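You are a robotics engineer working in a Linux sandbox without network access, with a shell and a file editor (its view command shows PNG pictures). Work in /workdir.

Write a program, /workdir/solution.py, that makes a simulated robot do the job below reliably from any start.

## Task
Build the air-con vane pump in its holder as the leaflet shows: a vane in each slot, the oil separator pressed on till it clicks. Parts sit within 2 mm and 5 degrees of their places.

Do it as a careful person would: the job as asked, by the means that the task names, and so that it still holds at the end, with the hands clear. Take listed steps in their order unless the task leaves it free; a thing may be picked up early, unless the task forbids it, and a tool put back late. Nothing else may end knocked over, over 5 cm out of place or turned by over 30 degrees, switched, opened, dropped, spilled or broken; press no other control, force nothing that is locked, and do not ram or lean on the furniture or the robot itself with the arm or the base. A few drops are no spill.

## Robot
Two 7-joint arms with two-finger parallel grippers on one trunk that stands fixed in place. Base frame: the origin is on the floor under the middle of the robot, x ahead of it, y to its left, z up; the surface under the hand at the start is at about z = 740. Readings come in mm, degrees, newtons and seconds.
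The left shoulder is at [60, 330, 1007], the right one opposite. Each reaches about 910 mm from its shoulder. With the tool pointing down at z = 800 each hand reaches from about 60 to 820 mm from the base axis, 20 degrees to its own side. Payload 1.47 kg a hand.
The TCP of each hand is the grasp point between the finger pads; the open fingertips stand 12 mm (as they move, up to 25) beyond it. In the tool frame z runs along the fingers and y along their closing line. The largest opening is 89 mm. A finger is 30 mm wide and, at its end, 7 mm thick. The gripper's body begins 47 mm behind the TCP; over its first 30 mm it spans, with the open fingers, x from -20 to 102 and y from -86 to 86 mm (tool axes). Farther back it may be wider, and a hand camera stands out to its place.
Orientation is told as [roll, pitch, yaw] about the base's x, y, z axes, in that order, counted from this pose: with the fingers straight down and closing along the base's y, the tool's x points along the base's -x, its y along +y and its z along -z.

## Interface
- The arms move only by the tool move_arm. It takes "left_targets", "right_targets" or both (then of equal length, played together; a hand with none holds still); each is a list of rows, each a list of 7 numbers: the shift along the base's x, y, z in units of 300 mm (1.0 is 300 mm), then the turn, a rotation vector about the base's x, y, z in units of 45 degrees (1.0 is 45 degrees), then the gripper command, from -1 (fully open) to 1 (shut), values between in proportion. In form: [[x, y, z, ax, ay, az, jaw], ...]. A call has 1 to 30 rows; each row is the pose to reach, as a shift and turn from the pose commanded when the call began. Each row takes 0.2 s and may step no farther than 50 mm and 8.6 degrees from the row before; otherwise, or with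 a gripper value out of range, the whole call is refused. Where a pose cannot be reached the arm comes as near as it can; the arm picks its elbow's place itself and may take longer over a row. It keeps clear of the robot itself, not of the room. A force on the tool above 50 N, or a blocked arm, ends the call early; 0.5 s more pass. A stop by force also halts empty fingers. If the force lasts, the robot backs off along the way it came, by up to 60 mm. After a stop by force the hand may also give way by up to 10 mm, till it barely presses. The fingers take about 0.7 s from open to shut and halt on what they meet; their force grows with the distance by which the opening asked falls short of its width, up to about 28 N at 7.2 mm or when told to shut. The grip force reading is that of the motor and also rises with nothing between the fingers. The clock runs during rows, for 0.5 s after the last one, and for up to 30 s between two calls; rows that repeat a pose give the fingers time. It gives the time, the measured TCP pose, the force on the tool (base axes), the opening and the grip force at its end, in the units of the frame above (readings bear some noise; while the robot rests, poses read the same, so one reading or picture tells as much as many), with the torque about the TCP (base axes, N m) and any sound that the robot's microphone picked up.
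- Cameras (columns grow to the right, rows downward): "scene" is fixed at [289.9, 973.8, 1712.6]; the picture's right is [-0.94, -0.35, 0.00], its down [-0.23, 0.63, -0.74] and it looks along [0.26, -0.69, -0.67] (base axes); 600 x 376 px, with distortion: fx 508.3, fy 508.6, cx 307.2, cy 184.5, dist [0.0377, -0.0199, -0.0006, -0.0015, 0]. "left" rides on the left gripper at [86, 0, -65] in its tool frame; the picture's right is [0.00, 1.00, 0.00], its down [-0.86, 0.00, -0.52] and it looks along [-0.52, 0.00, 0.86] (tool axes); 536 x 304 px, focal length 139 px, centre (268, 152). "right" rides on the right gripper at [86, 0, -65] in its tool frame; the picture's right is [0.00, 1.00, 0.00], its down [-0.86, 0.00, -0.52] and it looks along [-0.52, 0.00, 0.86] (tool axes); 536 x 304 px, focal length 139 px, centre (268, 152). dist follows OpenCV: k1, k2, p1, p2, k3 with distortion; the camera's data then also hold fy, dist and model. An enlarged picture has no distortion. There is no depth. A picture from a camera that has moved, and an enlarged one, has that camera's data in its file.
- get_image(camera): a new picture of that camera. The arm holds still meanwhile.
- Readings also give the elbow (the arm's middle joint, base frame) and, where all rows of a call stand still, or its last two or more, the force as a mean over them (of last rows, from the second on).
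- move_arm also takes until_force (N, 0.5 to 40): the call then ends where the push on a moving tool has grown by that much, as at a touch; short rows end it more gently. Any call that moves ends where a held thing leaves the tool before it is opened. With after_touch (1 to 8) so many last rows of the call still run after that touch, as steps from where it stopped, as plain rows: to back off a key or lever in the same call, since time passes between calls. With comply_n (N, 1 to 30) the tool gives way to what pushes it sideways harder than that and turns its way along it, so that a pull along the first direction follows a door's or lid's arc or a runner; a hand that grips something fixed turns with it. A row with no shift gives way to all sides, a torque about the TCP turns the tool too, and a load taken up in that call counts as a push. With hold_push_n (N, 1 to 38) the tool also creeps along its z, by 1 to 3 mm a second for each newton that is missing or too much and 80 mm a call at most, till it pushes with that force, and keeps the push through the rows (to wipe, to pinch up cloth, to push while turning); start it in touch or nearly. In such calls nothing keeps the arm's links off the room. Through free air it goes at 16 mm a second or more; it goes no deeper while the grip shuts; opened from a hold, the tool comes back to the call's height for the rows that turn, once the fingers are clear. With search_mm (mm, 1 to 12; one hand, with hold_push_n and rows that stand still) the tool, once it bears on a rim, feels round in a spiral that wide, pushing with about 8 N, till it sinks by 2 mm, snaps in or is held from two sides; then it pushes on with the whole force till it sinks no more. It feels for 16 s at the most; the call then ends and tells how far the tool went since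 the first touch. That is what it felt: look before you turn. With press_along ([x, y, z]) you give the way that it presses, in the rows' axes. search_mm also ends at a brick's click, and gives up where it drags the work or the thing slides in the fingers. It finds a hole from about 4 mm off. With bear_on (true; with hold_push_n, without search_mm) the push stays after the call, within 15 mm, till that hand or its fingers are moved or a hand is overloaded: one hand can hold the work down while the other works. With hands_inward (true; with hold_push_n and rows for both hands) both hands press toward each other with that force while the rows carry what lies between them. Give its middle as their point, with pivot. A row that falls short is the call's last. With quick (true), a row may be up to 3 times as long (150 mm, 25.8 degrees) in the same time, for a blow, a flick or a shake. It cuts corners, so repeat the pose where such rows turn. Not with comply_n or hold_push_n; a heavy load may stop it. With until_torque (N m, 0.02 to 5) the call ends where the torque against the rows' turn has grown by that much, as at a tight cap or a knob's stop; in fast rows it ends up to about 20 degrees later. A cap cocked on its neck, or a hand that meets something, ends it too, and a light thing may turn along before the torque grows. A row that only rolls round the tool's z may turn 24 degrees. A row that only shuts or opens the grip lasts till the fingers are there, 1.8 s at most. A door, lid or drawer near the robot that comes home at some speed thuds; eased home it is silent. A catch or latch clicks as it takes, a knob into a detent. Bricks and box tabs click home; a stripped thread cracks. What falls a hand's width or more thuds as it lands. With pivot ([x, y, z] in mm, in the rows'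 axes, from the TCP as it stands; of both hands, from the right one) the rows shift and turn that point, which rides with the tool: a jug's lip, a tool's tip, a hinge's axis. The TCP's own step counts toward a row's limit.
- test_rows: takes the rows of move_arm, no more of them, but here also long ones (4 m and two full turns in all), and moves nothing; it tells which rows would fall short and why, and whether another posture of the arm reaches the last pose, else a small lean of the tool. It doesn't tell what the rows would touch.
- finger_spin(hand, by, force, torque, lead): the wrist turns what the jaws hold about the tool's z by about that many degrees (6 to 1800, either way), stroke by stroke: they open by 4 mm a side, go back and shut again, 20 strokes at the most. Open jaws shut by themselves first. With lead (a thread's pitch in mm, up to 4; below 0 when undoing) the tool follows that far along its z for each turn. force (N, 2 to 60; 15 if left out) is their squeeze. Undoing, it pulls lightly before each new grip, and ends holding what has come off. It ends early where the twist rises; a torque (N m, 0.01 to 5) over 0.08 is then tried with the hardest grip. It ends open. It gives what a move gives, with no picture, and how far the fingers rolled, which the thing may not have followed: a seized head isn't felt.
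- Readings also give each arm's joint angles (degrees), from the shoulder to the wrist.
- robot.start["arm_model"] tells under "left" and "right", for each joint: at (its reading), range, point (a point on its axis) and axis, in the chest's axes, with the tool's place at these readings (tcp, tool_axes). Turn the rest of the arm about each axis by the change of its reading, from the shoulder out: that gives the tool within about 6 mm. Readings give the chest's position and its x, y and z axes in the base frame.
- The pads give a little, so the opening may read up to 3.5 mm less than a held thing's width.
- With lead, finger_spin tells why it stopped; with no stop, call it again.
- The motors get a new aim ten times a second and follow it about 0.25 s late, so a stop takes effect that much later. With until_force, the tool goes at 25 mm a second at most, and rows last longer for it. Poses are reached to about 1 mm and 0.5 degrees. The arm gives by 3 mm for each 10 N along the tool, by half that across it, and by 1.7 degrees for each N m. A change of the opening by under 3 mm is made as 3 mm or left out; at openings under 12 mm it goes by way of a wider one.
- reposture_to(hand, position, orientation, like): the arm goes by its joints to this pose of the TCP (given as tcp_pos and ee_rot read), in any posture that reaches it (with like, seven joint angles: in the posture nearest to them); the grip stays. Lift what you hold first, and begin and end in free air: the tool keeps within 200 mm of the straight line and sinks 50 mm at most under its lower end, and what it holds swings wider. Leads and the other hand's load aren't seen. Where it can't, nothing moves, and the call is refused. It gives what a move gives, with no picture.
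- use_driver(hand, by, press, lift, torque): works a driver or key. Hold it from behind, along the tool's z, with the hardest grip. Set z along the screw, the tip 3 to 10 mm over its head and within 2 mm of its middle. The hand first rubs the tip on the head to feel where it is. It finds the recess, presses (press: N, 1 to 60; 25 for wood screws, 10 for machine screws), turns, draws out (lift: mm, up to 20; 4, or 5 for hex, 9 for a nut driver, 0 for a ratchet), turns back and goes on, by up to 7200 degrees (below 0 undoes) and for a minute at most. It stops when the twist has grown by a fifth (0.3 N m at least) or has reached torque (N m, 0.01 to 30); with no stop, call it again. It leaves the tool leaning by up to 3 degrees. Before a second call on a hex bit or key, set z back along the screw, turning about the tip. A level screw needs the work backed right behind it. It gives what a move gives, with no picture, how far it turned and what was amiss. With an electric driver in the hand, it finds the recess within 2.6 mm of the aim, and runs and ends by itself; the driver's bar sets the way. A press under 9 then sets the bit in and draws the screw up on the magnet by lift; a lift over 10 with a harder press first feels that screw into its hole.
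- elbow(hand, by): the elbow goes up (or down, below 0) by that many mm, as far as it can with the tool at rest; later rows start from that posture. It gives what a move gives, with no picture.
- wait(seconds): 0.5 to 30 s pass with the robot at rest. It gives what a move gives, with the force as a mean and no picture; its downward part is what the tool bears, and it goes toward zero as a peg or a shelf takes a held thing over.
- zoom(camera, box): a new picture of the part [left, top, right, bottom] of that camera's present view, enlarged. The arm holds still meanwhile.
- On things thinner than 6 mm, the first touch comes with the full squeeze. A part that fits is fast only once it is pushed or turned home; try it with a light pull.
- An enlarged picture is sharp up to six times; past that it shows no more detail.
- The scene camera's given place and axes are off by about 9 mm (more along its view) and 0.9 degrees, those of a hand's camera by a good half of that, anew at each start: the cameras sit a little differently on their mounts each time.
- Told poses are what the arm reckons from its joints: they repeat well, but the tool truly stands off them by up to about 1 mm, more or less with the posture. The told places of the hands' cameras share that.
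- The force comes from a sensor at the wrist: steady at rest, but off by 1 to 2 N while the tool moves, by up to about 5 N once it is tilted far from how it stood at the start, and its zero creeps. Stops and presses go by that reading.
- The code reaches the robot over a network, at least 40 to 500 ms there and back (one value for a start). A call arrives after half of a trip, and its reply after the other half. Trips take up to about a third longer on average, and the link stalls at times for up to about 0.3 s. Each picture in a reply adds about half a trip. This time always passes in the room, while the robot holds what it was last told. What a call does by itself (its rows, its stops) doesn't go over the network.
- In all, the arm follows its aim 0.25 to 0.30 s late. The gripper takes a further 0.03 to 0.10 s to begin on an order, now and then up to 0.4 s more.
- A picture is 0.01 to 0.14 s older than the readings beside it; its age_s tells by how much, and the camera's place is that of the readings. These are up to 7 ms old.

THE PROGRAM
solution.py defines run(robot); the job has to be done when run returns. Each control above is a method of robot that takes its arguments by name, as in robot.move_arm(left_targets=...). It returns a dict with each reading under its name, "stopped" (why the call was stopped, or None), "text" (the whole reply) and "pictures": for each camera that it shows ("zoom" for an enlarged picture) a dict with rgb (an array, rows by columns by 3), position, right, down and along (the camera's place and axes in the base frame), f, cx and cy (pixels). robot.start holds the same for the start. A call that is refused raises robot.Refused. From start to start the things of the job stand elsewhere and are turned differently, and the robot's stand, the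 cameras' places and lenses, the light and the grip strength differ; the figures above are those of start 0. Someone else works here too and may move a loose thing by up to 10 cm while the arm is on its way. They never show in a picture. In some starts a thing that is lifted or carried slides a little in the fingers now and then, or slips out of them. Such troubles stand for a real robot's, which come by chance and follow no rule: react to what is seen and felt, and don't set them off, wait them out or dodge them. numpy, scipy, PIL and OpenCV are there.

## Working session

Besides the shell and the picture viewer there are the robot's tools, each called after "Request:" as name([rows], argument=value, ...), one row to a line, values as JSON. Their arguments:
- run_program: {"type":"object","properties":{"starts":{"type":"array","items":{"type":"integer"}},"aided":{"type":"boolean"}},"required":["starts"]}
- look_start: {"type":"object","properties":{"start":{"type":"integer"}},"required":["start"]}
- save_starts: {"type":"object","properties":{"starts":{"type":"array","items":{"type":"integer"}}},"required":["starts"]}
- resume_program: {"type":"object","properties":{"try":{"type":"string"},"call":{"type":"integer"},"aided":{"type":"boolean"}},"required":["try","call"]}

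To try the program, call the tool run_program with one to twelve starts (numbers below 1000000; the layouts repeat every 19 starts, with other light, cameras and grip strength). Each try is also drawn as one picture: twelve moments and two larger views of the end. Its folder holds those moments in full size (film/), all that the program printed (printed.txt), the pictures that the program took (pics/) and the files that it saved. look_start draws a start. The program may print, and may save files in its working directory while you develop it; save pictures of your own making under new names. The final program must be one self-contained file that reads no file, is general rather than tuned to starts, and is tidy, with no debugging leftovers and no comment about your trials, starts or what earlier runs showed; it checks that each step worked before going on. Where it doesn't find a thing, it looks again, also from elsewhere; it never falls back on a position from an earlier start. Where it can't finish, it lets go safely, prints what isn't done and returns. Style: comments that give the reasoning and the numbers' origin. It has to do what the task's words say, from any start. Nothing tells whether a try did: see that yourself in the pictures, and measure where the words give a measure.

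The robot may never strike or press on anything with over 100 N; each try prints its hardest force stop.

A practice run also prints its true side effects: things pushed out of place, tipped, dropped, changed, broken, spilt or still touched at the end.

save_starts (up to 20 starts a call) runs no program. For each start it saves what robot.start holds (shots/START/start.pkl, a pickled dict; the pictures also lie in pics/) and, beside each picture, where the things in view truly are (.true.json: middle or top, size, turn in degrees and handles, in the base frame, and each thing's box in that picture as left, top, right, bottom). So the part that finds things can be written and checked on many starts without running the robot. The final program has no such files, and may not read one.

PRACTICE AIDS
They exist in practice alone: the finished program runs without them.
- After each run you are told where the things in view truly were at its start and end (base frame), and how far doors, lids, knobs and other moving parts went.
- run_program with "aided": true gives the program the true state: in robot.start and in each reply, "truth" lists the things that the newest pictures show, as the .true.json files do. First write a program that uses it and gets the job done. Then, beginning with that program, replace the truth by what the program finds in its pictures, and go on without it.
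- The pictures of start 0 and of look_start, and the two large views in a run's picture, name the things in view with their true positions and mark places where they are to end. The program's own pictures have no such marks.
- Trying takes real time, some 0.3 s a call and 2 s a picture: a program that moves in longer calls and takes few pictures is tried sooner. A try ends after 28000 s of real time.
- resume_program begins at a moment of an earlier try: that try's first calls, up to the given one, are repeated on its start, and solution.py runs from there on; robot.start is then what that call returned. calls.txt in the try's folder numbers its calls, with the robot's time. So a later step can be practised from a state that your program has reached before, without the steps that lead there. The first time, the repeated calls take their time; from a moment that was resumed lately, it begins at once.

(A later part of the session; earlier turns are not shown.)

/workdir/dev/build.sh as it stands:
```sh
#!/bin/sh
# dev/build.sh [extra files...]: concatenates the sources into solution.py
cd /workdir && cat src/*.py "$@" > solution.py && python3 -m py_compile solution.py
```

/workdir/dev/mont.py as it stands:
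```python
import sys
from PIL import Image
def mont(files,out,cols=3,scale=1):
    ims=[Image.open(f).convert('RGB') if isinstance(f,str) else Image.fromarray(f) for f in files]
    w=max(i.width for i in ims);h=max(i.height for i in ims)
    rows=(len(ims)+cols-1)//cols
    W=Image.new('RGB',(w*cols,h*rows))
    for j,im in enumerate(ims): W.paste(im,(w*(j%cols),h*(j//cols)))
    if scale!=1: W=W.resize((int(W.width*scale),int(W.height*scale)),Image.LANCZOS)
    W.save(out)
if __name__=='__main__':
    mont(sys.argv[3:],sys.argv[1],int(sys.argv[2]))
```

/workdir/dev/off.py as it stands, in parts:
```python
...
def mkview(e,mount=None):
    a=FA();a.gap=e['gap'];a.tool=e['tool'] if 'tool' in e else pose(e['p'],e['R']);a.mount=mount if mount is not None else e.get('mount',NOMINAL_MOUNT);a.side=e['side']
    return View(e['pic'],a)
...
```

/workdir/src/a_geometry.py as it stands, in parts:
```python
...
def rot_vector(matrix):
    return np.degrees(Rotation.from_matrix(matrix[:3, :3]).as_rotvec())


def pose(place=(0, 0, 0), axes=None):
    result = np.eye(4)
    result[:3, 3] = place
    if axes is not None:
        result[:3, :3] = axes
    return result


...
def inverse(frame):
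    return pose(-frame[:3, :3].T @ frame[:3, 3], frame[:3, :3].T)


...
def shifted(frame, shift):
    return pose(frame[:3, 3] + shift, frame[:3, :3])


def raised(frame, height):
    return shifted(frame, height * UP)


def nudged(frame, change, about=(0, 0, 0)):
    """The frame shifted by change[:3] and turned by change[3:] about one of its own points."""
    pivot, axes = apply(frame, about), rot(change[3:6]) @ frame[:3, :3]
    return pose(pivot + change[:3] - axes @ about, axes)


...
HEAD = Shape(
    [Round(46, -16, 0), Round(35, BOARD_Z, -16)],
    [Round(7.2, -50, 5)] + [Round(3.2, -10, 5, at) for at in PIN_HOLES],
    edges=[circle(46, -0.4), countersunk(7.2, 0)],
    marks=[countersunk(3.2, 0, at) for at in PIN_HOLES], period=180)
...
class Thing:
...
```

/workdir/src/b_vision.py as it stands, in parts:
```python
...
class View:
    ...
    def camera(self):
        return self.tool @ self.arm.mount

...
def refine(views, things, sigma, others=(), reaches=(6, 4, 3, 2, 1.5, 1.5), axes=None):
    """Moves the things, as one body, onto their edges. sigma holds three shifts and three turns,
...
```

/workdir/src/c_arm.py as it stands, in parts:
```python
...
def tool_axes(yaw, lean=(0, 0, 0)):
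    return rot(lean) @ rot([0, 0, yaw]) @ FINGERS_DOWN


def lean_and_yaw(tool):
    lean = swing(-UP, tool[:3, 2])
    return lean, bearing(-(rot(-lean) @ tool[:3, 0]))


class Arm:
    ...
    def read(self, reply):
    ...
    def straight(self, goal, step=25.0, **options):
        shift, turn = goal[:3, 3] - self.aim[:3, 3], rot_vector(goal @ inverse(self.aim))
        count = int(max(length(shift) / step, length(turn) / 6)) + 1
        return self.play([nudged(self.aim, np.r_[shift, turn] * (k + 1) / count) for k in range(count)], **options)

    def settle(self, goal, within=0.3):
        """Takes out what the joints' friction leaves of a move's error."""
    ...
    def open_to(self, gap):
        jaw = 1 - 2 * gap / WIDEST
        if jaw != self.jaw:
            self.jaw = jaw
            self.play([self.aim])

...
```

```bash
cd /workdir; cut -c1-200 runs/008_start0/log.txt | grep -v calib | head -150
```

```text
[42s c25 v8] mount left [ 3.22  3.05 -3.78] [ 0.26 -0.03 -0.05] [647.28  90.14 797.97] 0.04 0.91 [-0.08 -0.09] 0.56
[70s c45 v14] mount right [-2.13 -1.84  0.81] [-0.36 -0.15 -0.55] [646.51  90.52 797.96] 0.54 0.85 [-0.03 -0.05] 0.60
[75s c50 v16] patch [764.29 -53.21 780.  ] 4642 (0.82 [767.74 -50.32 765.52] 0.00 ['rear plate'])
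[79s c52 v17] patch [ 769.96 -157.85  780.  ] 1063 (0.83 [ 772.34 -158.4   770.18] 0.00 ['oil separator'])
[92s c58 v19] patch [702.47 349.21 780.  ] 3271 (0.93 [702.03 347.36 770.57] 0.00 ['cylinder'])
[97s c60 v20] patch [499.11 206.17 780.  ] 286 (0.82 [510.62 214.02 787.67] 0.00 ['rotor'])
[97s c60 v20] plan dowel pin 1 left [ 0.    0.   61.87] 180.00 0
[102s c63 v21] measure dowel pin 1 [631.56 205.26 751.9 ] [-0.07 -0.29  0.54] 0.81
[111s c71 v21] gripped dowel pin 1 5.70 6 [0.2 0.3 0.3]
[113s c72 v21] lifted 5.70 [ 0.   0.1 -0.8] [-0.03  0.   -0.01]
[117s c75 v22] in hand [-0.44 -0.05 -0.36] [0.28 0.22 0.  ] 0.62 5.70 [ 0.2  0.2 -0.2]
[117s c75 v22] pump [-0.8  -0.08 -0.13] [ 0.    0.   -0.02] 0.78
[122s c79 v22]    # move_arm stopped in row 5 (left hand): the force on the tool changed by as much as was asked; the commanded pose now lies on the row's line, as far along as the tool got
[123s c80 v22] down [ 1.03 -0.56  7.55] [ 2.5 -0.6 -0.4] [-0.07 -0.13  0.  ] None
[123s c81 v22] press 7.65 [ 2.3 -1.1  1. ] None
[124s c82 v22] press 7.65 [1.7 0.  2.7] None
[125s c83 v22] press 7.65 [0.3 0.8 5.1] None
[126s c84 v22] press 7.65 [-0.4  1.2  6.5] None
[127s c85 v22] press 7.65 [-1.8  1.6  9.1] None
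[128s c86 v22] press 7.65 [-1.3  0.5 10. ] None
[128s c87 v22] press 7.25 [-1.5  0.6 12.2] None
[129s c88 v22] press 7.05 [-1.6  0.6 13.3] None
[130s c89 v22] press 6.45 [-0.6  1.2 13.8] None
[131s c90 v22] press 5.85 [ 0.   0.5 14.8] None
[132s c91 v22] press 5.45 [-0.3  0.8 15.8] None
[133s c92 v22] press 5.15 [ 0.1  0.9 16.6] None
[139s c98 v23] placed dowel pin 1 [ 0.99 -0.45 -0.03] [-0.38  0.18  0.01] 0.81
[139s c98 v23] plan dowel pin 2 left [ 0.    0.   61.87] 180.00 0
[142s c101 v24] measure dowel pin 2 [576.76 205.27 751.94] [-0.12 -0.25  0.53] 0.81
[149s c106 v24] gripped dowel pin 2 5.70 6 [ 0.  -0.2  0. ]
[151s c107 v24] lifted 5.70 [-0.2  0.  -0.5] [-0.01 -0.02  0.  ]
[155s c110 v25] in hand [-0.09 -0.02 -0.22] [-0.55  0.06  0.  ] 0.92 5.70 [-0.1  0.  -0.3]
[155s c110 v25] pump [-0.47  0.21  0.02] [ 0.    0.   -0.07] 0.64
[159s c114 v25]    # move_arm stopped in row 5 (left hand): the force on the tool changed by as much as was asked; the commanded pose now lies on the row's line, as far along as the tool got
[160s c115 v25] down [0.83 0.17 7.67] [ 2.2 -0.8 -0.7] [-0.05 -0.18  0.  ] None
[161s c116 v25] press 7.57 [2.  0.3 1.6] None
[162s c117 v25] press 7.57 [1.4 0.8 3.4] None
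[163s c118 v25] press 7.57 [0.4 1.5 6.4] None
[164s c119 v25] press 7.57 [0.3 1.  7.4] None
[165s c120 v25] press 7.47 [-0.8  1.5 10.3] None
[166s c121 v25] press 7.37 [-1.5  1.8 11.5] None
[166s c122 v25] press 6.77 [-1.   1.7 13.3] None
[167s c123 v25] press 6.67 [-0.7  1.7 14.4] None
[168s c124 v25] press 6.17 [-0.3  1.4 14.9] None
[169s c125 v25] press 5.67 [ 0.6  0.9 16. ] None
[170s c126 v25] press 5.27 [ 0.7  0.7 17.1] None
[171s c127 v25] press 4.77 [ 1.5  1.1 17.9] None
[177s c133 v26] placed dowel pin 2 [ 0.91  0.06 -1.07] [ 0.78 -0.07  0.08] 0.54
[181s c136 v27] measure cylinder [702.07 347.43 752.51] [ 0.   -0.   50.08] 0.94
[181s c136 v27] plan cylinder left [-32.49  10.97  38.13] 180.00 0
[187s c139 v28] measure cylinder [702.14 347.49 752.37] [ 0.    0.   50.37] 0.80
[198s c147 v28] gripped cylinder 23.70 23.56 [-0.3  0.4  0.7]
[200s c148 v28] lifted 23.70 [ 0.2  0.3 -5. ] [-0.11  0.13  0.01]
[205s c151 v29] in hand [-0.21  0.    0.18] [0.11 0.29 0.17] 0.81 23.70 [ 0.1  0.  -4.2]
[205s c151 v29] pump [0.49 0.37 0.06] [ 0.    0.   -0.01] 0.71
[209s c155 v29]    # move_arm stopped in row 4 (left hand): the force on the tool changed by as much as was asked; the commanded pose now lies on the row's line, as far along as the tool got
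[210s c156 v29] down [ 4.21 -2.29 48.49] [-0.4  0.2 -3.4] [0.03 0.11 0.  ] None
[215s c161 v30] placed cylinder [-0.19 -0.05 -0.02] [ 0.36  0.15 -0.07] 0.20
[218s c164 v31] measure rotor [511.08 214.3  740.67] [-0.   -0.   62.69] 0.85
[218s c164 v31] plan rotor left [  0.     0.   103.16] 180.00 0
[225s c167 v32] measure rotor [511.22 214.39 740.47] [ 0.  -0.  62.5] 0.77
[235s c175 v32] gripped rotor 14.10 14 [-0.2 -0.2  0.1]
[237s c176 v32] lifted 14.10 [-0.3  0.  -5.4] [ 0.01 -0.06  0.  ]
[241s c179 v33] in hand [ 0.16 -0.01 -0.03] [0.32 0.11 0.52] 0.27 14.10 [-0.1 -0.1 -5.1]
[241s c179 v33] pump [ 1.16 -0.11  0.03] [ 0.    0.   -0.01] 0.27
[245s c183 v33]    # move_arm stopped in row 4 (left hand): the force on the tool changed by as much as was asked; the commanded pose now lies on the row's line, as far along as the tool got
[246s c184 v33] down [-2.27  1.71 38.78] [ 0.2  1.2 -2.6] [ 0.11  0.04 -0.03] None
[251s c189 v34] placed rotor [-1.35  0.13 -0.17] [-0.05 -0.07 -0.13] 0.08
[251s c189 v34] plan vane 1 left [ 6.    0.   48.75] 180.00 14
[258s c192 v35] measure vane 1 [596.59  -9.48 752.02] [ 0.72  0.51 90.05] 0.77
[268s c200 v35] gripped vane 1 3.90 4 [ 0.1 -0.2 -0.2]
[270s c201 v35] lifted 3.90 [ 0.1  0.  -0.4] [0.   0.01 0.  ]
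[274s c204 v36] in hand [-0.37 -0.23 -0.35] [ 1.05  0.6  -0.  ] 0.63 3.90 [ 0.2  0.  -0.2]
[274s c204 v36] pump [0.01 0.57 0.02] [ 0.    0.   -0.03] 0.14
[280s c209 v36] down [ 0.27 -0.36 13.87] [ 0.3  0.1 -0.1] [-0.01  0.05  0.  ] None
[285s c214 v37] placed vane 1 [ 0.46 -0.78  0.09] [-0.07 -0.03 -0.24] 0.93
[285s c214 v37] plan vane 2 left [ 6.    0.   48.75] 180.00 14
[292s c217 v38] measure vane 2 [596.68 -47.61 752.01] [ 0.67  0.4  89.7 ] 0.82
[303s c225 v38] gripped vane 2 3.90 4 [ 0.1 -0.1 -0.1]
[304s c226 v38] lifted 3.90 [ 0.3  0.  -0.4] [0.   0.05 0.  ]
[309s c229 v39] in hand [-0.43 -0.21 -0.53] [-0.57  0.47  0.  ] 0.54 3.90 [-0.1  0.1  0. ]
[309s c229 v39] pump [ 0.54  0.16 -0.08] [ 0.    0.   -0.02] 0.22
[315s c234 v39] down [-0.37  0.42 14.14] [ 0.1  0.  -0.2] [0.   0.02 0.  ] None
[320s c239 v40] placed vane 2 [-0.41 -0.66 -1.17] [0.12 0.04 0.08] 0.10
[320s c239 v40] plan vane 3 left [ 7.5   0.   48.75] 180.00 24
[329s c242 v41] measure vane 3 [596.7  -85.64 751.97] [ 0.66  0.61 89.9 ] 0.69
[340s c250 v41] gripped vane 3 3.90 4 [ 0.7 -0.2 -0.2]
[342s c251 v41] lifted 3.90 [ 0.   0.  -0.3] [-0.01  0.    0.  ]
[349s c255 v42] in hand [-0.21 -0.23 -0.  ] [0.47 0.44 0.  ] 0.72 3.90 [-0.1 -0.1  0.1]
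[349s c255 v42] pump [ 0.58 -0.21 -0.02] [0.   0.   0.03] 0.27
[353s c258 v42] down [ 0.44  0.07 24.16] [ 0.6 -0.5  1.3] [0.03 0.04 0.01] None
[358s c263 v43] placed vane 3 [-0.43  0.15 -0.29] [-0.02  0.03 -0.03] 0.14
[358s c263 v43] plan vane 4 left [ 9.44  0.   50.6 ] 172.00 14
[373s c266 v44] measure vane 4 [ 596.62 -123.33  752.  ] [ 0.52  0.55 89.34] 0.81
[382s c274 v44] gripped vane 4 3.90 4 [-0.1  0.   0.2]
[384s c275 v44] lifted 3.90 [-0.2  0.  -0.5] [ 0.   -0.02  0.  ]
[393s c279 v45] in hand [-0.33 -0.12 -0.02] [0.41 0.05 0.  ] 0.65 3.90 [-0.2  0.1 -0.2]
[393s c279 v45] pump [ 0.49 -0.25 -0.02] [0.   0.   0.01] 0.22
[399s c284 v45] down [-0.53  0.27 14.6 ] [-0.2 -0.1  0. ] [ 0.02 -0.04  0.01] None
[404s c289 v46] placed vane 4 [-0.41  0.24  0.03] [0.   0.01 0.03] 0.03
[404s c289 v46] plan vane 5 left [-2.18  0.   51.93] 164.00 16
[416s c293 v47] measure vane 5 [ 596.81 -161.4   751.99] [ 0.56  0.62 89.59] 0.84
[423s c298 v47] gripped vane 5 3.90 4 [ 0.  -0.3  0.2]
[425s c299 v47] lifted 3.90 [-0.1 -0.1 -0.3] [ 0.   -0.02  0.01]
[430s c302 v48] in hand [-0.4  -0.18 -0.09] [-1.25 -0.62  0.  ] 0.54 3.90 [ 0.1  0.  -0.2]
[430s c302 v48] pump [-0.06 -0.16 -0.02] [ 0.    0.   -0.02] 0.26
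[436s c307 v48] down [-0.16 -0.   15.6 ] [0.1 0.2 0.2] [-0.03  0.02 -0.01] None
[441s c312 v49] placed vane 5 [-0.66 -0.25  1.04] [ 0.1  -0.19  0.1 ] 0.37
[450s c316 v50] measure rear plate [767.8  -50.32 752.46] [-0.    0.   15.39] 0.78
[450s c316 v50] plan rear plate right [-6.59 -1.77 41.63] 164.00 0
[454s c319 v51] measure rear plate [767.98 -50.26 752.33] [-0.    0.   15.33] 0.80
[464s c327 v51] gripped rear plate 30.90 32 [-0.5 -0.3  0.3]
[466s c328 v51] lifted 30.90 [-0.2 -0.3 -2. ] [ 0.02  0.01 -0.01]
[470s c331 v52] in hand [-0.9   0.14  1.06] [-0.19 -0.33  0.54] 0.76 30.90 [ 0.   0.  -1.6]
[470s c331 v52] pump [ 0.6  -0.16 -0.03] [0. 0. 0.] 0.27
[475s c335 v52]    # move_arm stopped in row 7 (right hand): the force on the tool changed by as much as was asked; the commanded pose now lies on the row's line, as far along as the tool got
[476s c336 v52] down [-0.11  1.03  4.26] [ 1.4  1.7 -1.4] [ 0.11 -0.04 -0.06] None
[481s c341 v53] placed rear plate [0.17 1.47 0.28] [-0.27  0.69  1.24] 0.43
[486s c345 v54] measure oil separator [ 771.66 -158.17  752.43] [-0.   -0.   -0.38] 0.89
[486s c345 v54] plan oil separator right [ 3.86 -0.   31.29] 164.00 0
[495s c349 v55] measure oil separator [ 771.76 -158.31  752.16] [-0.    0.   -0.15] 0.84
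[504s c357 v55] gripped oil separator 39.60 40 [-0.2 -0.2  0.3]
[506s c358 v55] lifted 39.60 [-0.2  0.  -0.6] [-0.01 -0.02 -0.01]
[511s c361 v56] in hand [0.68 0.01 0.43] [-0.23  0.49  0.  ] 0.72 39.60 [ 0.1 -0.1 -0.5]
[511s c361 v56] pump [-0.23  0.73  0.02] [0.   0.   0.01] 0.21
[515s c365 v56]    # move_arm stopped in row 6 (right hand): the force on the tool changed by as much as was asked; the commanded pose now lies on the row's line, as far along as the tool got
[516s c366 v56] down [-0.36  0.67  7.84] [-0.9  2.   0.7] [ 0.08  0.06 -0.03] None
[517s c367 v56] press 7.74 [-1.4  2.1  2.4] None
[518s c368 v56] press 7.44 [-2.1  1.8  4.3] None
[519s c369 v56] press 6.83 [-1.9  1.9  5.9] None
[520s c370 v56] press 6.63 [-1.6  2.6  7.1] None
[521s c371 v56] press 6.32 [-2.2  2.2  9. ] None
[522s c372 v56] press 5.62 [-1.6  3.2 10.1] None
[522s c373 v56] press 5.42 [-3.4  2.5 12.3] None
[523s c374 v56] press 5.21 [-2.8  2.6 13.8] None
[524s c375 v56] press 4.70 [-2.9  3.6 15.4] None
[525s c376 v56] press 4.20 [-2.8  4.1 16.1] None
[526s c377 v56] press 3.79 [-2.4  4.8 17.5] None
[527s c378 v56] press 3.38 [-1.6  5.4 18.5] None
[532s c383 v57] placed oil separator [ 0.27 -0.69  0.5 ] [ 0.1  -0.   -0.01] 0.16
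[537s c384 v57] end; cpu 59.44 elbow min y -383.90
```

```bash
cd /workdir && python3 dev/show.py 008 22 23 25 26 8 14 c2 k2
```

```text
(no output)
```

View /workdir/dev/a.png

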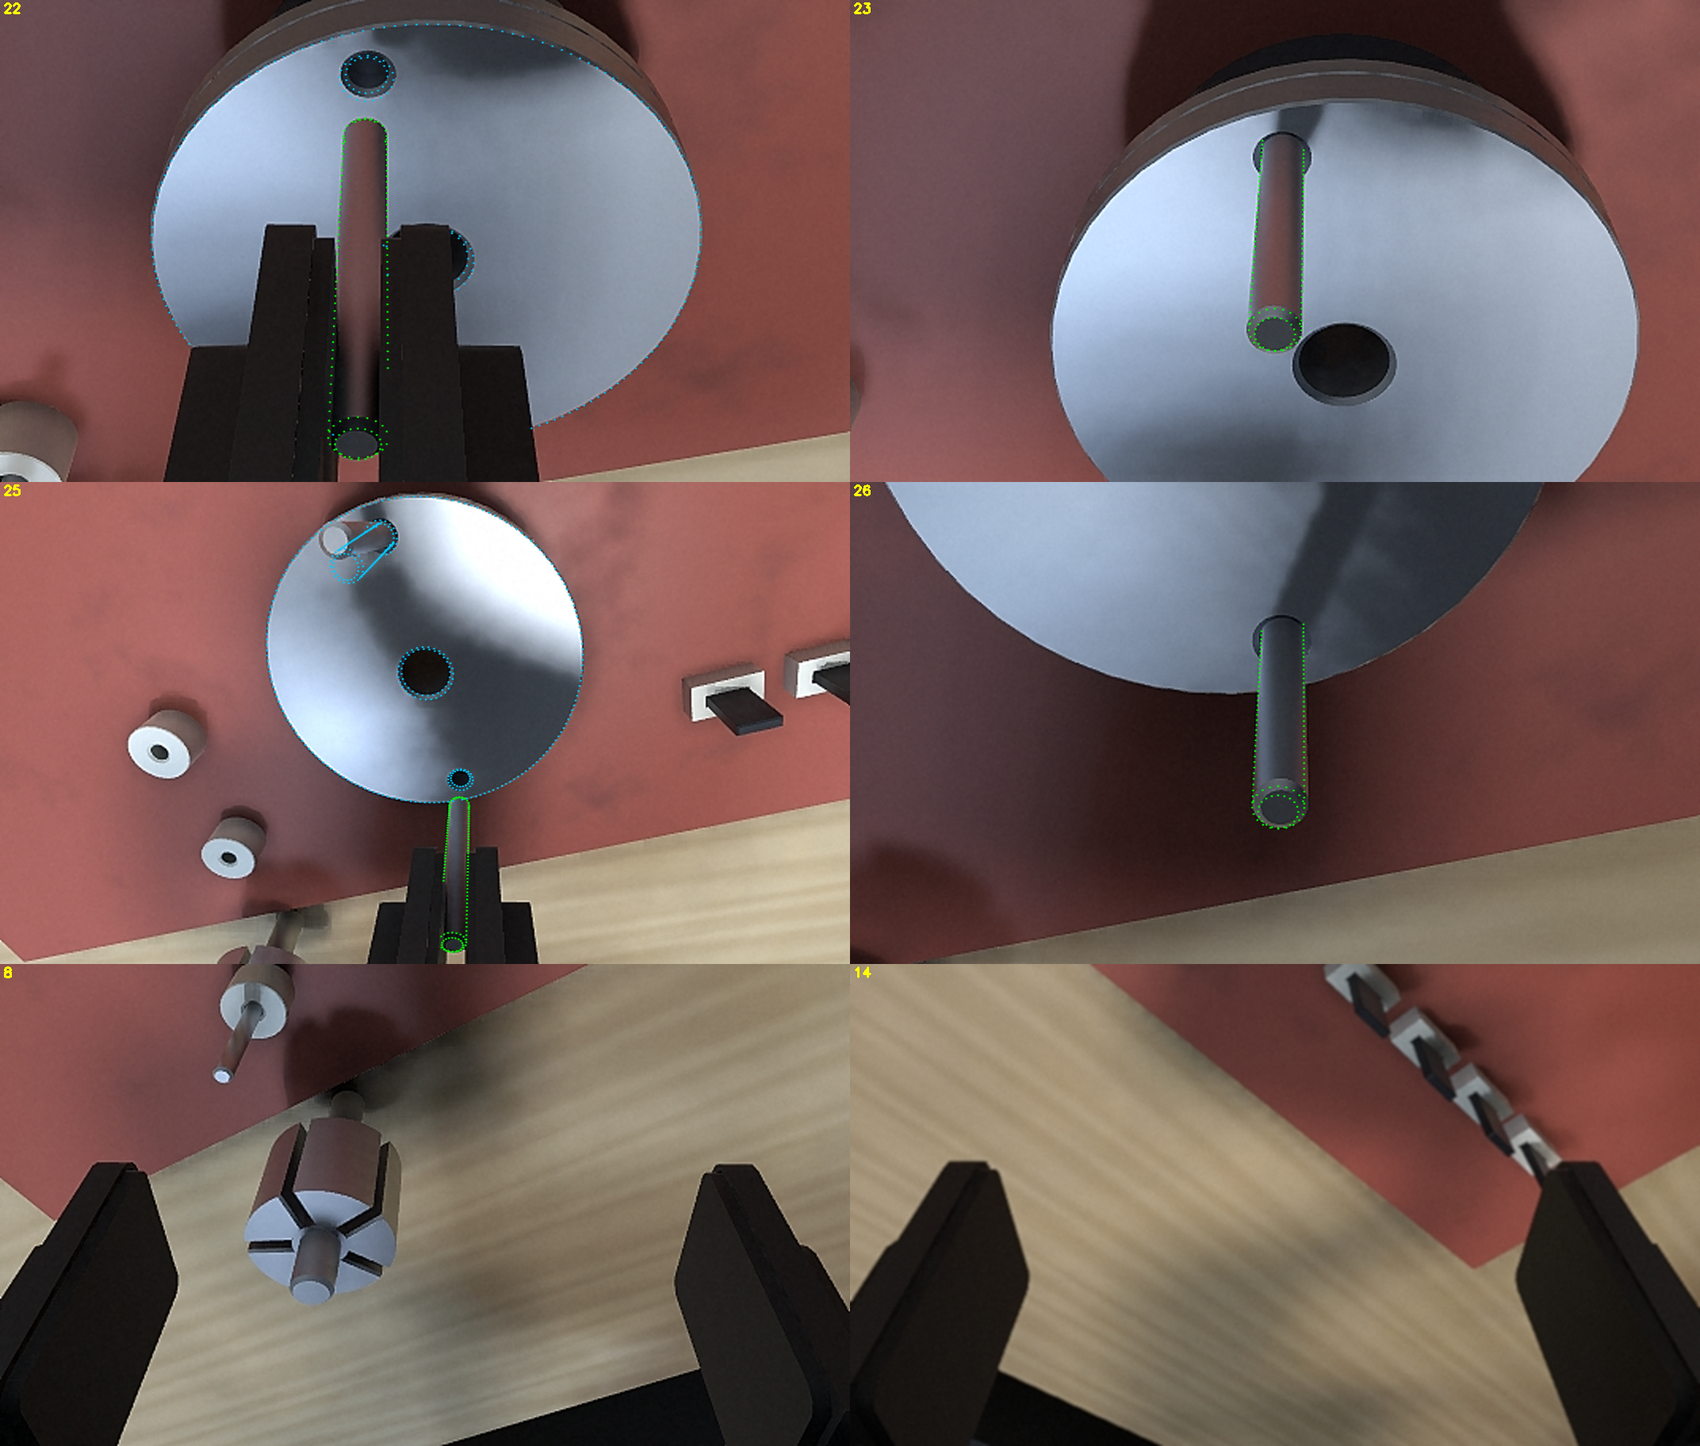

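```bash
cd /workdir && sed -n 76,84p runs/008_start0/calls.txt | cut -c1-200; cat > dev/e5.py <<'E'
np.set_printoptions(precision=2, suppress=True, linewidth=220)
def run(robot):
    a=Arm(robot,'left');a.jaw=1
    T0=a.tool
    goal=shifted(T0,np.array([-0.9,0.5,0]))
    print(T0[:3,3],rot_vector(T0@inverse(pose(axes=tool_axes(lean_and_yaw(T0)[1])))))
    goal[:3,:3]=tool_axes(lean_and_yaw(T0)[1])
    drift=np.zeros(6)
    for k in range(34):
        err=np.r_[goal[:3,3]-a.tool[:3,3],rot_vector(goal@inverse(a.tool))];err[2]=0
        drift=0.7*drift+0.5*err if k else drift
        ch=0.7*err+drift;ch[2]=-2
        a.aim=a.tool;a.straight(nudged(a.tool,ch))
        print(k,a.tool[:3,3]-goal[:3,3],rot_vector(a.tool@inverse(goal)),a.force,a.torque,a.gap,a.stopped,[l for l in a.text.split('\n') if not l.startswith(('left','right','time','chest'))])
        if a.force[2]>40 or a.stopped:break
E
dev/build.sh dev/e5.py
```

```text
76 118.1 s move_arm
77 119.0 s move_arm
78 119.9 s move_arm
79 121.5 s move_arm
80 122.6 s wait
81 123.4 s move_arm
82 124.3 s move_arm
83 125.1 s move_arm
84 126.0 s move_arm
```

Request:
resume_program(try="008_start0", call=80)

```text
start 0: the program ran to its end; ended at 152 s after 34 calls; force stops 0; side effects: vp head is still touched; vp dowel2 is still touched; picture: runs/009_start0/film.png
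truly, at the start (base frame, mm): dowel pin middle [577.0, 205.0, 779.0], turned -90.0 degrees; dowel pin middle [632.0, 205.0, 779.0], turned -90.0 degrees; oval-bore cylinder middle [702.0, 347.0, 770.0], turned -40.0 degrees; slotted rotor middle [511.0, 214.0, 787.0], turned -9.0 degrees; sliding vane middle [597.0, -10.0, 770.0], turned -90.0 degrees; sliding vane middle [597.0, -48.0, 770.0], turned -90.0 degrees; sliding vane middle [597.0, -86.0, 770.0], turned -90.0 degrees; sliding vane middle [597.0, -124.0, 770.0], turned -90.0 degrees; sliding vane middle [597.0, -162.0, 770.0], turned -90.0 degrees; compressor rear plate middle [768.0, -51.0, 765.0], turned 105.0 degrees; oil separator middle [772.0, -159.0, 770.0], turned -172.0 degrees; compressor front head middle [647.0, 90.0, 776.0], turned -90.0 degrees; red work board middle [677.0, 90.0, 766.0], turned -90.0 degrees
truly, at the end (base frame, mm): dowel pin middle [575.0, 206.0, 779.0], turned -90.0 degrees; oval-bore cylinder middle [700.0, 348.0, 770.0], turned -40.0 degrees; slotted rotor middle [511.0, 214.0, 787.0], turned -9.0 degrees; sliding vane middle [595.0, -9.0, 770.0], turned -90.0 degrees; sliding vane middle [595.0, -47.0, 770.0], turned -90.0 degrees; sliding vane middle [595.0, -85.0, 770.0], turned -90.0 degrees; sliding vane middle [595.0, -123.0, 770.0], turned -90.0 degrees; sliding vane middle [595.0, -161.0, 770.0], turned -90.0 degrees; compressor rear plate middle [766.0, -50.0, 765.0], turned 105.0 degrees; oil separator middle [770.0, -158.0, 770.0], turned -173.0 degrees; compressor front head middle [645.0, 91.0, 776.0], turned -90.0 degrees; red work board middle [675.0, 91.0, 766.0], turned -90.0 degrees; vane pump leaflet middle [943.0, 92.0, 873.0], turned -91.0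 degrees
] [-0.06 -0.09  0.  ] 5.7 None []
9 [-0.3  0.1 -2.4] [-0.1   0.44  0.  ] [-0.6 -0.5 19.1] [-0.04  0.01  0.  ] 5.7 None []
10 [ 0.1 -0.1 -5. ] [ 0.15  0.17 -0.  ] [-0.1 -0.8 18.6] [-0.07 -0.02  0.  ] 5.7 None []
11 [ 0.   0.1 -6.7] [-0.17 -0.27 -0.1 ] [-0.2 -0.3 18. ] [-0.07  0.04  0.  ] 5.7 None []
12 [ 0.3  0.1 -8.4] [-0.05 -0.19  0.4 ] [-0.5 -0.6 19.3] [-0.03  0.01  0.  ] 5.7 None []
13 [ -0.5  -0.1 -10.3] [ 0.53  0.07 -0.1 ] [ 0.2 -0.4 20. ] [-0.02 -0.02  0.  ] 5.7 None []
14 [ -0.1   0.3 -11.7] [-0.27  0.17 -0.2 ] [-1.6 -0.2 20.4] [0.02 0.02 0.  ] 5.7 None []
15 [  0.5  -0.2 -13.6] [-0.17  0.15 -0.2 ] [-1.2 -0.1 20.5] [0.06 0.04 0.  ] 5.7 None []
16 [  0.4  -0.3 -14.9] [ 0.15 -0.24  0.3 ] [-0.2 -0.1 21.3] [-0.01  0.03  0.  ] 5.7 None []
17 [  0.5  -0.1 -16.1] [-0.1   0.02  0.2 ] [ 0.8 -0.9 21.1] [-0.02  0.    0.  ] 5.7 None []
18 [ -0.1   0.  -17.7] [-0.15 -0.17 -0.3 ] [ 1.5 -0.8 21.6] [-0.06 -0.06  0.  ] 5.7 None []
19 [ -0.5   0.2 -18.9] [-0.05 -0.19 -0.3 ] [ 0.6 -0.6 22.2] [-0.02 -0.07  0.  ] 5.7 None []
20 [  0.1  -0.2 -20.3] [0.19 0.36 0.2 ] [-0.6 -0.7 23.4] [-0.02  0.02  0.  ] 5.7 None []
21 [ -0.9   0.1 -26.5] [0.27 0.65 0.1 ] [ 0.3 -1.2 19. ] [-0.02 -0.02  0.  ] 5.7 None []
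22 [ -1.2   0.2 -27. ] [-0.19 -0.36  0.1 ] [-3.2  0.4 22.4] [0.   0.1  0.01] 5.7 None []
23 [ -0.8   0.1 -27.1] [-0.1   0.02  0.  ] [-8.7  1.9 25.5] [0.05 0.27 0.  ] 5.7 None []
24 [  0.5  -0.1 -28.9] [ 0.29  0.34 -0.1 ] [-9.1  1.3 26.2] [0.06 0.32 0.  ] 5.7 None []
25 [  1.4  -0.4 -34.3] [-0.07 -0.29 -0.1 ] [-3.9  0.1 21.5] [ 0.08  0.27 -0.07] 5.7 None []
26 [  1.4  -0.3 -34.3] [-0.2  -0.36 -0.1 ] [-3.2 -1.  22.7] [0.03 0.27 0.03] 5.7 None []
27 [  1.4  -0.3 -34.3] [-0.17 -0.27  0.1 ] [ 0.4 -1.8 23.5] [ 0.01  0.12 -0.09] 5.7 None []
28 [  1.4  -0.4 -34.3] [ 0.02 -0.32  0.1 ] [ 3.7 -2.6 24.7] [-0.09  0.07  0.03] 5.7 None []
29 [  1.4  -0.3 -34.3] [-0.15 -0.17  0.1 ] [11.  -5.2 23.9] [-0.02 -0.11  0.02] 5.7 None []
30 [  1.4  -0.3 -34.3] [-0.17 -0.27  0.1 ] [16.  -6.9 24.3] [-0.13 -0.19  0.03] 5.7 None []
31 [  1.1  -0.3 -34.3] [-0.07 -0.29  0.1 ] [21.4 -7.5 24.5] [-0.23 -0.27  0.01] 5.7 None []
32 [ -0.6   0.1 -34. ] [-0.05 -0.19 -0.3 ] [21.2 -7.5 26. ] [-0.23 -0.4   0.06] 5.7 None []
33 [ -0.7  -0.1 -34. ] [ 0.05  0.19 -0.1 ] [ 0.7 -0.4  0.3] [-0.09 -0.12 -0.01] 5.7 stopped in row 1 (left hand): the arm was blocked; the commanded pose is now the measured one ['stops so far: 1', 'stopped in row 1 (left hand): the arm was blocked; the commanded pose is now the measured one']
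```

```bash
cd /workdir && head -12 runs/009_start0/printed.txt | cut -c1-150
```

```text
[685.3  90.3 856.9] [-0.22 -0.05 -0.  ]
0 [ 0.4 -0.3  0. ] [-0.24 -0.14 -0.  ] [ 2.3 -1.1  1. ] [-0.02 -0.16  0.  ] 5.7 None []
1 [ 0.3 -0.3  0.1] [-0.27 -0.24 -0.  ] [ 2.1 -0.9  3.3] [-0.02 -0.13  0.  ] 5.7 None []
2 [-0.7  0.   0.1] [ 0.22  0.05 -0.  ] [ 2.1 -1.1  4.9] [-0.05 -0.14  0.  ] 5.7 None []
3 [-0.4  0.   0.1] [ 0.27  0.24 -0.1 ] [-1.  -0.4  8.8] [-0.09  0.04  0.  ] 5.7 None []
4 [ 0.2 -0.1 -0.3] [-0.1   0.02 -0.2 ] [-2.1 -0.1 10.7] [-0.06  0.09  0.  ] 5.7 None []
5 [ 1.  -0.2 -0.7] [-0.07  0.12  0.3 ] [-2.1 -0.5 12.7] [-0.01  0.06 -0.01] 5.7 None []
6 [ 0.6 -0.2 -0.9] [-0.   -0.41  0.2 ] [-0.5 -0.5 14.9] [-0.01  0.08  0.  ] 5.7 None []
7 [ 0.6  0.1 -1.1] [-0.07 -0.29 -0.4 ] [ 0.9 -1.8 14.8] [-0.08 -0.06  0.  ] 5.7 None []
8 [-0.3 -0.1 -1.6] [-0.05 -0.19  0.1 ] [ 0.9 -0.7 16.6] [-0.06 -0.09  0.  ] 5.7 None []
9 [-0.3  0.1 -2.4] [-0.1   0.44  0.  ] [-0.6 -0.5 19.1] [-0.04  0.01  0.  ] 5.7 None []
10 [ 0.1 -0.1 -5. ] [ 0.15  0.17 -0.  ] [-0.1 -0.8 18.6] [-0.07 -0.02  0.  ] 5.7 None []
```

```bash
cd /workdir
cat > dev/e5.py <<'E'
np.set_printoptions(precision=2, suppress=True, linewidth=220)
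def run(robot):
    a=Arm(robot,'left');a.jaw=1
    T0=a.tool
    goal=shifted(T0,np.array([-0.5,0.3,0]))
    goal[:3,:3]=tool_axes(lean_and_yaw(T0)[1])
    top=raised(goal,17)
    def st(k): print(k,a.tool[:3,3]-top[:3,3],rot_vector(a.tool@inverse(goal)),a.force,a.torque,a.gap,[l[:150] for l in a.text.split('\n') if not l.startswith(('left','right','time','chest'))])
    a.open_to(20);a.straight(raised(goal,24));a.open_to(0);a.settle(raised(goal,22))
    a.straight(raised(goal,5),step=2,until_force=3);st('touch')
    for n in (6,10,15,20,25,30,38):
        a.read(robot.move_arm(left_targets=[[0,0,0,0,0,0,1]]*10,hold_push_n=n));st(n)
    a.aim=a.tool;a.straight(raised(a.tool,60));st('up')
    a.open_to(88)
    robot.get_image(camera='left')
E
dev/build.sh dev/e5.py
```

```text
(no output)
```

Request:
resume_program(try="008_start0", call=80)

```text
start 0: the program ran to its end; ended at 152 s after 15 calls; force stops 0; side effects: none; picture: runs/010_start0/film.png
truly, at the start (base frame, mm): dowel pin middle [577.0, 205.0, 779.0], turned -90.0 degrees; dowel pin middle [632.0, 205.0, 779.0], turned -90.0 degrees; oval-bore cylinder middle [702.0, 347.0, 770.0], turned -40.0 degrees; slotted rotor middle [511.0, 214.0, 787.0], turned -9.0 degrees; sliding vane middle [597.0, -10.0, 770.0], turned -90.0 degrees; sliding vane middle [597.0, -48.0, 770.0], turned -90.0 degrees; sliding vane middle [597.0, -86.0, 770.0], turned -90.0 degrees; sliding vane middle [597.0, -124.0, 770.0], turned -90.0 degrees; sliding vane middle [597.0, -162.0, 770.0], turned -90.0 degrees; compressor rear plate middle [768.0, -51.0, 765.0], turned 105.0 degrees; oil separator middle [772.0, -159.0, 770.0], turned -172.0 degrees; compressor front head middle [647.0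, 90.0, 776.0], turned -90.0 degrees; red work board middle [677.0, 90.0, 766.0], turned -90.0 degrees
truly, at the end (base frame, mm): dowel pin middle [577.0, 205.0, 779.0], turned -90.0 degrees; dowel pin middle [685.0, 90.0, 819.0], turned -104.0 degrees; oval-bore cylinder middle [702.0, 347.0, 770.0], turned -40.0 degrees; slotted rotor middle [511.0, 214.0, 787.0], turned -9.0 degrees; sliding vane middle [597.0, -10.0, 770.0], turned -90.0 degrees; sliding vane middle [597.0, -48.0, 770.0], turned -90.0 degrees; sliding vane middle [597.0, -86.0, 770.0], turned -90.0 degrees; sliding vane middle [597.0, -124.0, 770.0], turned -90.0 degrees; sliding vane middle [597.0, -162.0, 770.0], turned -90.0 degrees; compressor rear plate middle [768.0, -51.0, 765.0], turned 105.0 degrees; oil separator middle [772.0, -159.0, 770.0], turned -172.0 degrees; compressor front head middle [647.0, 90.0, 776.0], turned -90.0 degrees; red work board middle [677.0, 90.0, 766.0], turned -90.0 degrees; vane pump leaflet middle [943.0, 92.0, 873.0], turned -91.0 degrees
touch [ 0.7 -0.7 -0.2] [-0.17  0.15  0.  ] [-0.1  0.2  0.2] [-0.05 -0.01  0.  ] 0.0 ["stopped in row 6 (left hand): the force on the tool changed by as much as was asked; the commanded pose now lies on the row's line, as far along as th"]
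6 [ 2.3 -0.6 -0.7] [-0.29 -0.34 -0.  ] [-0.1 -0.2  6.6] [ 0.   -0.05  0.  ] 0.0 []
10 [ 2.1 -0.8 -0.9] [-0.34 -0.53 -0.  ] [ 0.5 -0.3 10.1] [ 0.01 -0.01  0.  ] 0.0 []
15 [ 3.9 -1.9 -2.7] [-0.54 -0.9  -0.  ] [ 1.3 -0.6 14.7] [ 0.01 -0.01  0.01] 0.0 []
20 [ 5.5 -2.3 -3.8] [-0.64 -1.28 -0.1 ] [ 0.5 -0.7 20.2] [ 0.   -0.02  0.  ] 0.0 []
25 [ 5.9 -3.6 -3.8] [-0.88 -1.43 -0.11] [-1.  -1.4 24.8] [-0.02  0.01  0.  ] 0.0 []
30 [ 6.2 -5.  -4.2] [-1.05 -1.69 -0.21] [-1.6 -2.4 29.8] [-0.04  0.05  0.01] 0.0 []
38 [ 7.3 -5.3 -4.5] [-1.17 -2.18 -0.21] [-4.2 -1.  37.8] [-0.02  0.07  0.01] 0.0 []
up [ 0.3 -0.4 21.4] [-0.19  0.05  0.  ] [ 0.1 -0.2  0.2] [0.01 0.02 0.  ] 0.0 []
```

```bash
cd /workdir && python3 - <<'E'
exec(open('/workdir/dev/off.py').read())
L=pickle.load(open('runs/008_start0/log.pkl','rb'))
M={'left':L[22]['mount'],'right':L[16]['mount']}
for i in [3,4,5,6,7,22,23,25,26,9,10,11,12,13]:
    v=mkview(L[i],M[L[i]['side']]);t=Thing('',HEAD,pose([647,90,798]))
    out=[]
    for sg in ([2,2,0,0,0,1],[2,2,3,0,0,1],[2,2,3,2,2,1]):
        F,sh=refine([v],[t],sg,reaches=(10,6,4,3,2,2));out+=[F[:3,3]-[647,90,798],round(sh,2)]
    print(i,L[i]['side'],v.camera()[:3,3].round(),*out,rot_vector(F))
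E
```

```text
3 left [640.  92. 971.] [0.17 0.29 0.  ] 0.89 [ 0.16  0.28 -0.25] 0.9 [ 0.14  0.25 -0.25] 0.89 [ 0.15 -0.16  0.05]
4 left [ 650.   85. 1028.] [0.32 0.07 0.  ] 0.89 [ 0.31  0.05 -0.34] 0.88 [ 0.32  0.04 -0.34] 0.88 [ 0.12  0.08 -0.11]
5 left [647.  89. 968.] [0.33 0.13 0.  ] 0.91 [0.29 0.12 0.26] 0.91 [0.34 0.17 0.29] 0.91 [-0.28  0.3   0.07]
6 left [647.  90. 998.] [ 0.18 -0.04  0.  ] 0.91 [ 0.19 -0.03 -0.18] 0.91 [ 0.16  0.04 -0.15] 0.91 [-0.48 -0.15  0.08]
7 left [647.  89. 968.] [0.33 0.24 0.  ] 0.88 [0.33 0.24 0.04] 0.89 [0.36 0.23 0.06] 0.9 [ 0.08  0.21 -0.01]
22 left [771.  66. 942.] [-1.21  0.44  0.  ] 0.74 [-1.38  0.45 -0.33] 0.75 [-0.82  0.31 -0.28] 0.76 [0.06 0.51 0.15]
23 left [770.  66. 964.] [-0.79  0.49  0.  ] 0.71 [-1.79  0.69 -0.73] 0.78 [-1.48  0.67 -0.77] 0.81 [0.02 1.02 0.08]
25 left [694.  65. 943.] [-0.95  0.72  0.  ] 0.83 [-0.95  0.73 -0.01] 0.83 [-0.93  0.73 -0.19] 0.83 [0.17 0.43 0.02]
26 left [694.  64. 964.] [-0.81  0.37  0.  ] 0.73 [-1.22  0.64 -0.79] 0.81 [-1.03  0.7  -0.65] 0.82 [-0.32  0.32  0.06]
9 right [646.  88. 967.] [-0.42  0.44  0.  ] 0.78 [-0.41  0.46 -0.15] 0.77 [-0.41  0.32 -0.17] 0.78 [0.68 0.02 0.52]
10 right [ 645.   91. 1028.] [-0.57  0.53  0.  ] 0.78 [-0.56  0.55 -0.16] 0.79 [-0.61  0.44 -0.16] 0.8 [ 0.68 -0.28  0.43]
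11 right [645.  94. 969.] [-0.57  0.59  0.  ] 0.8 [-0.59  0.6   0.08] 0.8 [-0.69  0.5   0.1 ] 0.79 [ 0.46 -0.42  0.36]
12 right [647.  91. 997.] [-0.52  0.44  0.  ] 0.79 [-0.52  0.44  0.09] 0.79 [-0.67  0.46  0.1 ] 0.79 [-0.07 -0.78  0.19]
13 right [646.  92. 967.] [-0.42  0.68  0.  ] 0.83 [-0.42  0.68  0.05] 0.84 [-0.51  0.55  0.06] 0.84 [ 0.6  -0.41  0.61]
```

```bash
cd /workdir; ls; wc -l src/*.py dev/*.py
```

```text
__pycache__
dev
pics
runs
shots
solution.py
src
start0
  319 src/a_geometry.py
  223 src/b_vision.py
  133 src/c_arm.py
  117 src/d_find.py
  115 src/e_plan.py
  374 src/f_job.py
   40 dev/base0.py
   51 dev/dbg.py
    9 dev/dbg0.py
   31 dev/e1.py
   43 dev/e2.py
   12 dev/e3.py
   18 dev/e4.py
   15 dev/e5.py
   10 dev/fk.py
   58 dev/geo0.py
   20 dev/m1.py
   38 dev/m2.py
   30 dev/m3.py
   12 dev/mont.py
   29 dev/off.py
   30 dev/show.py
 1727 total
```

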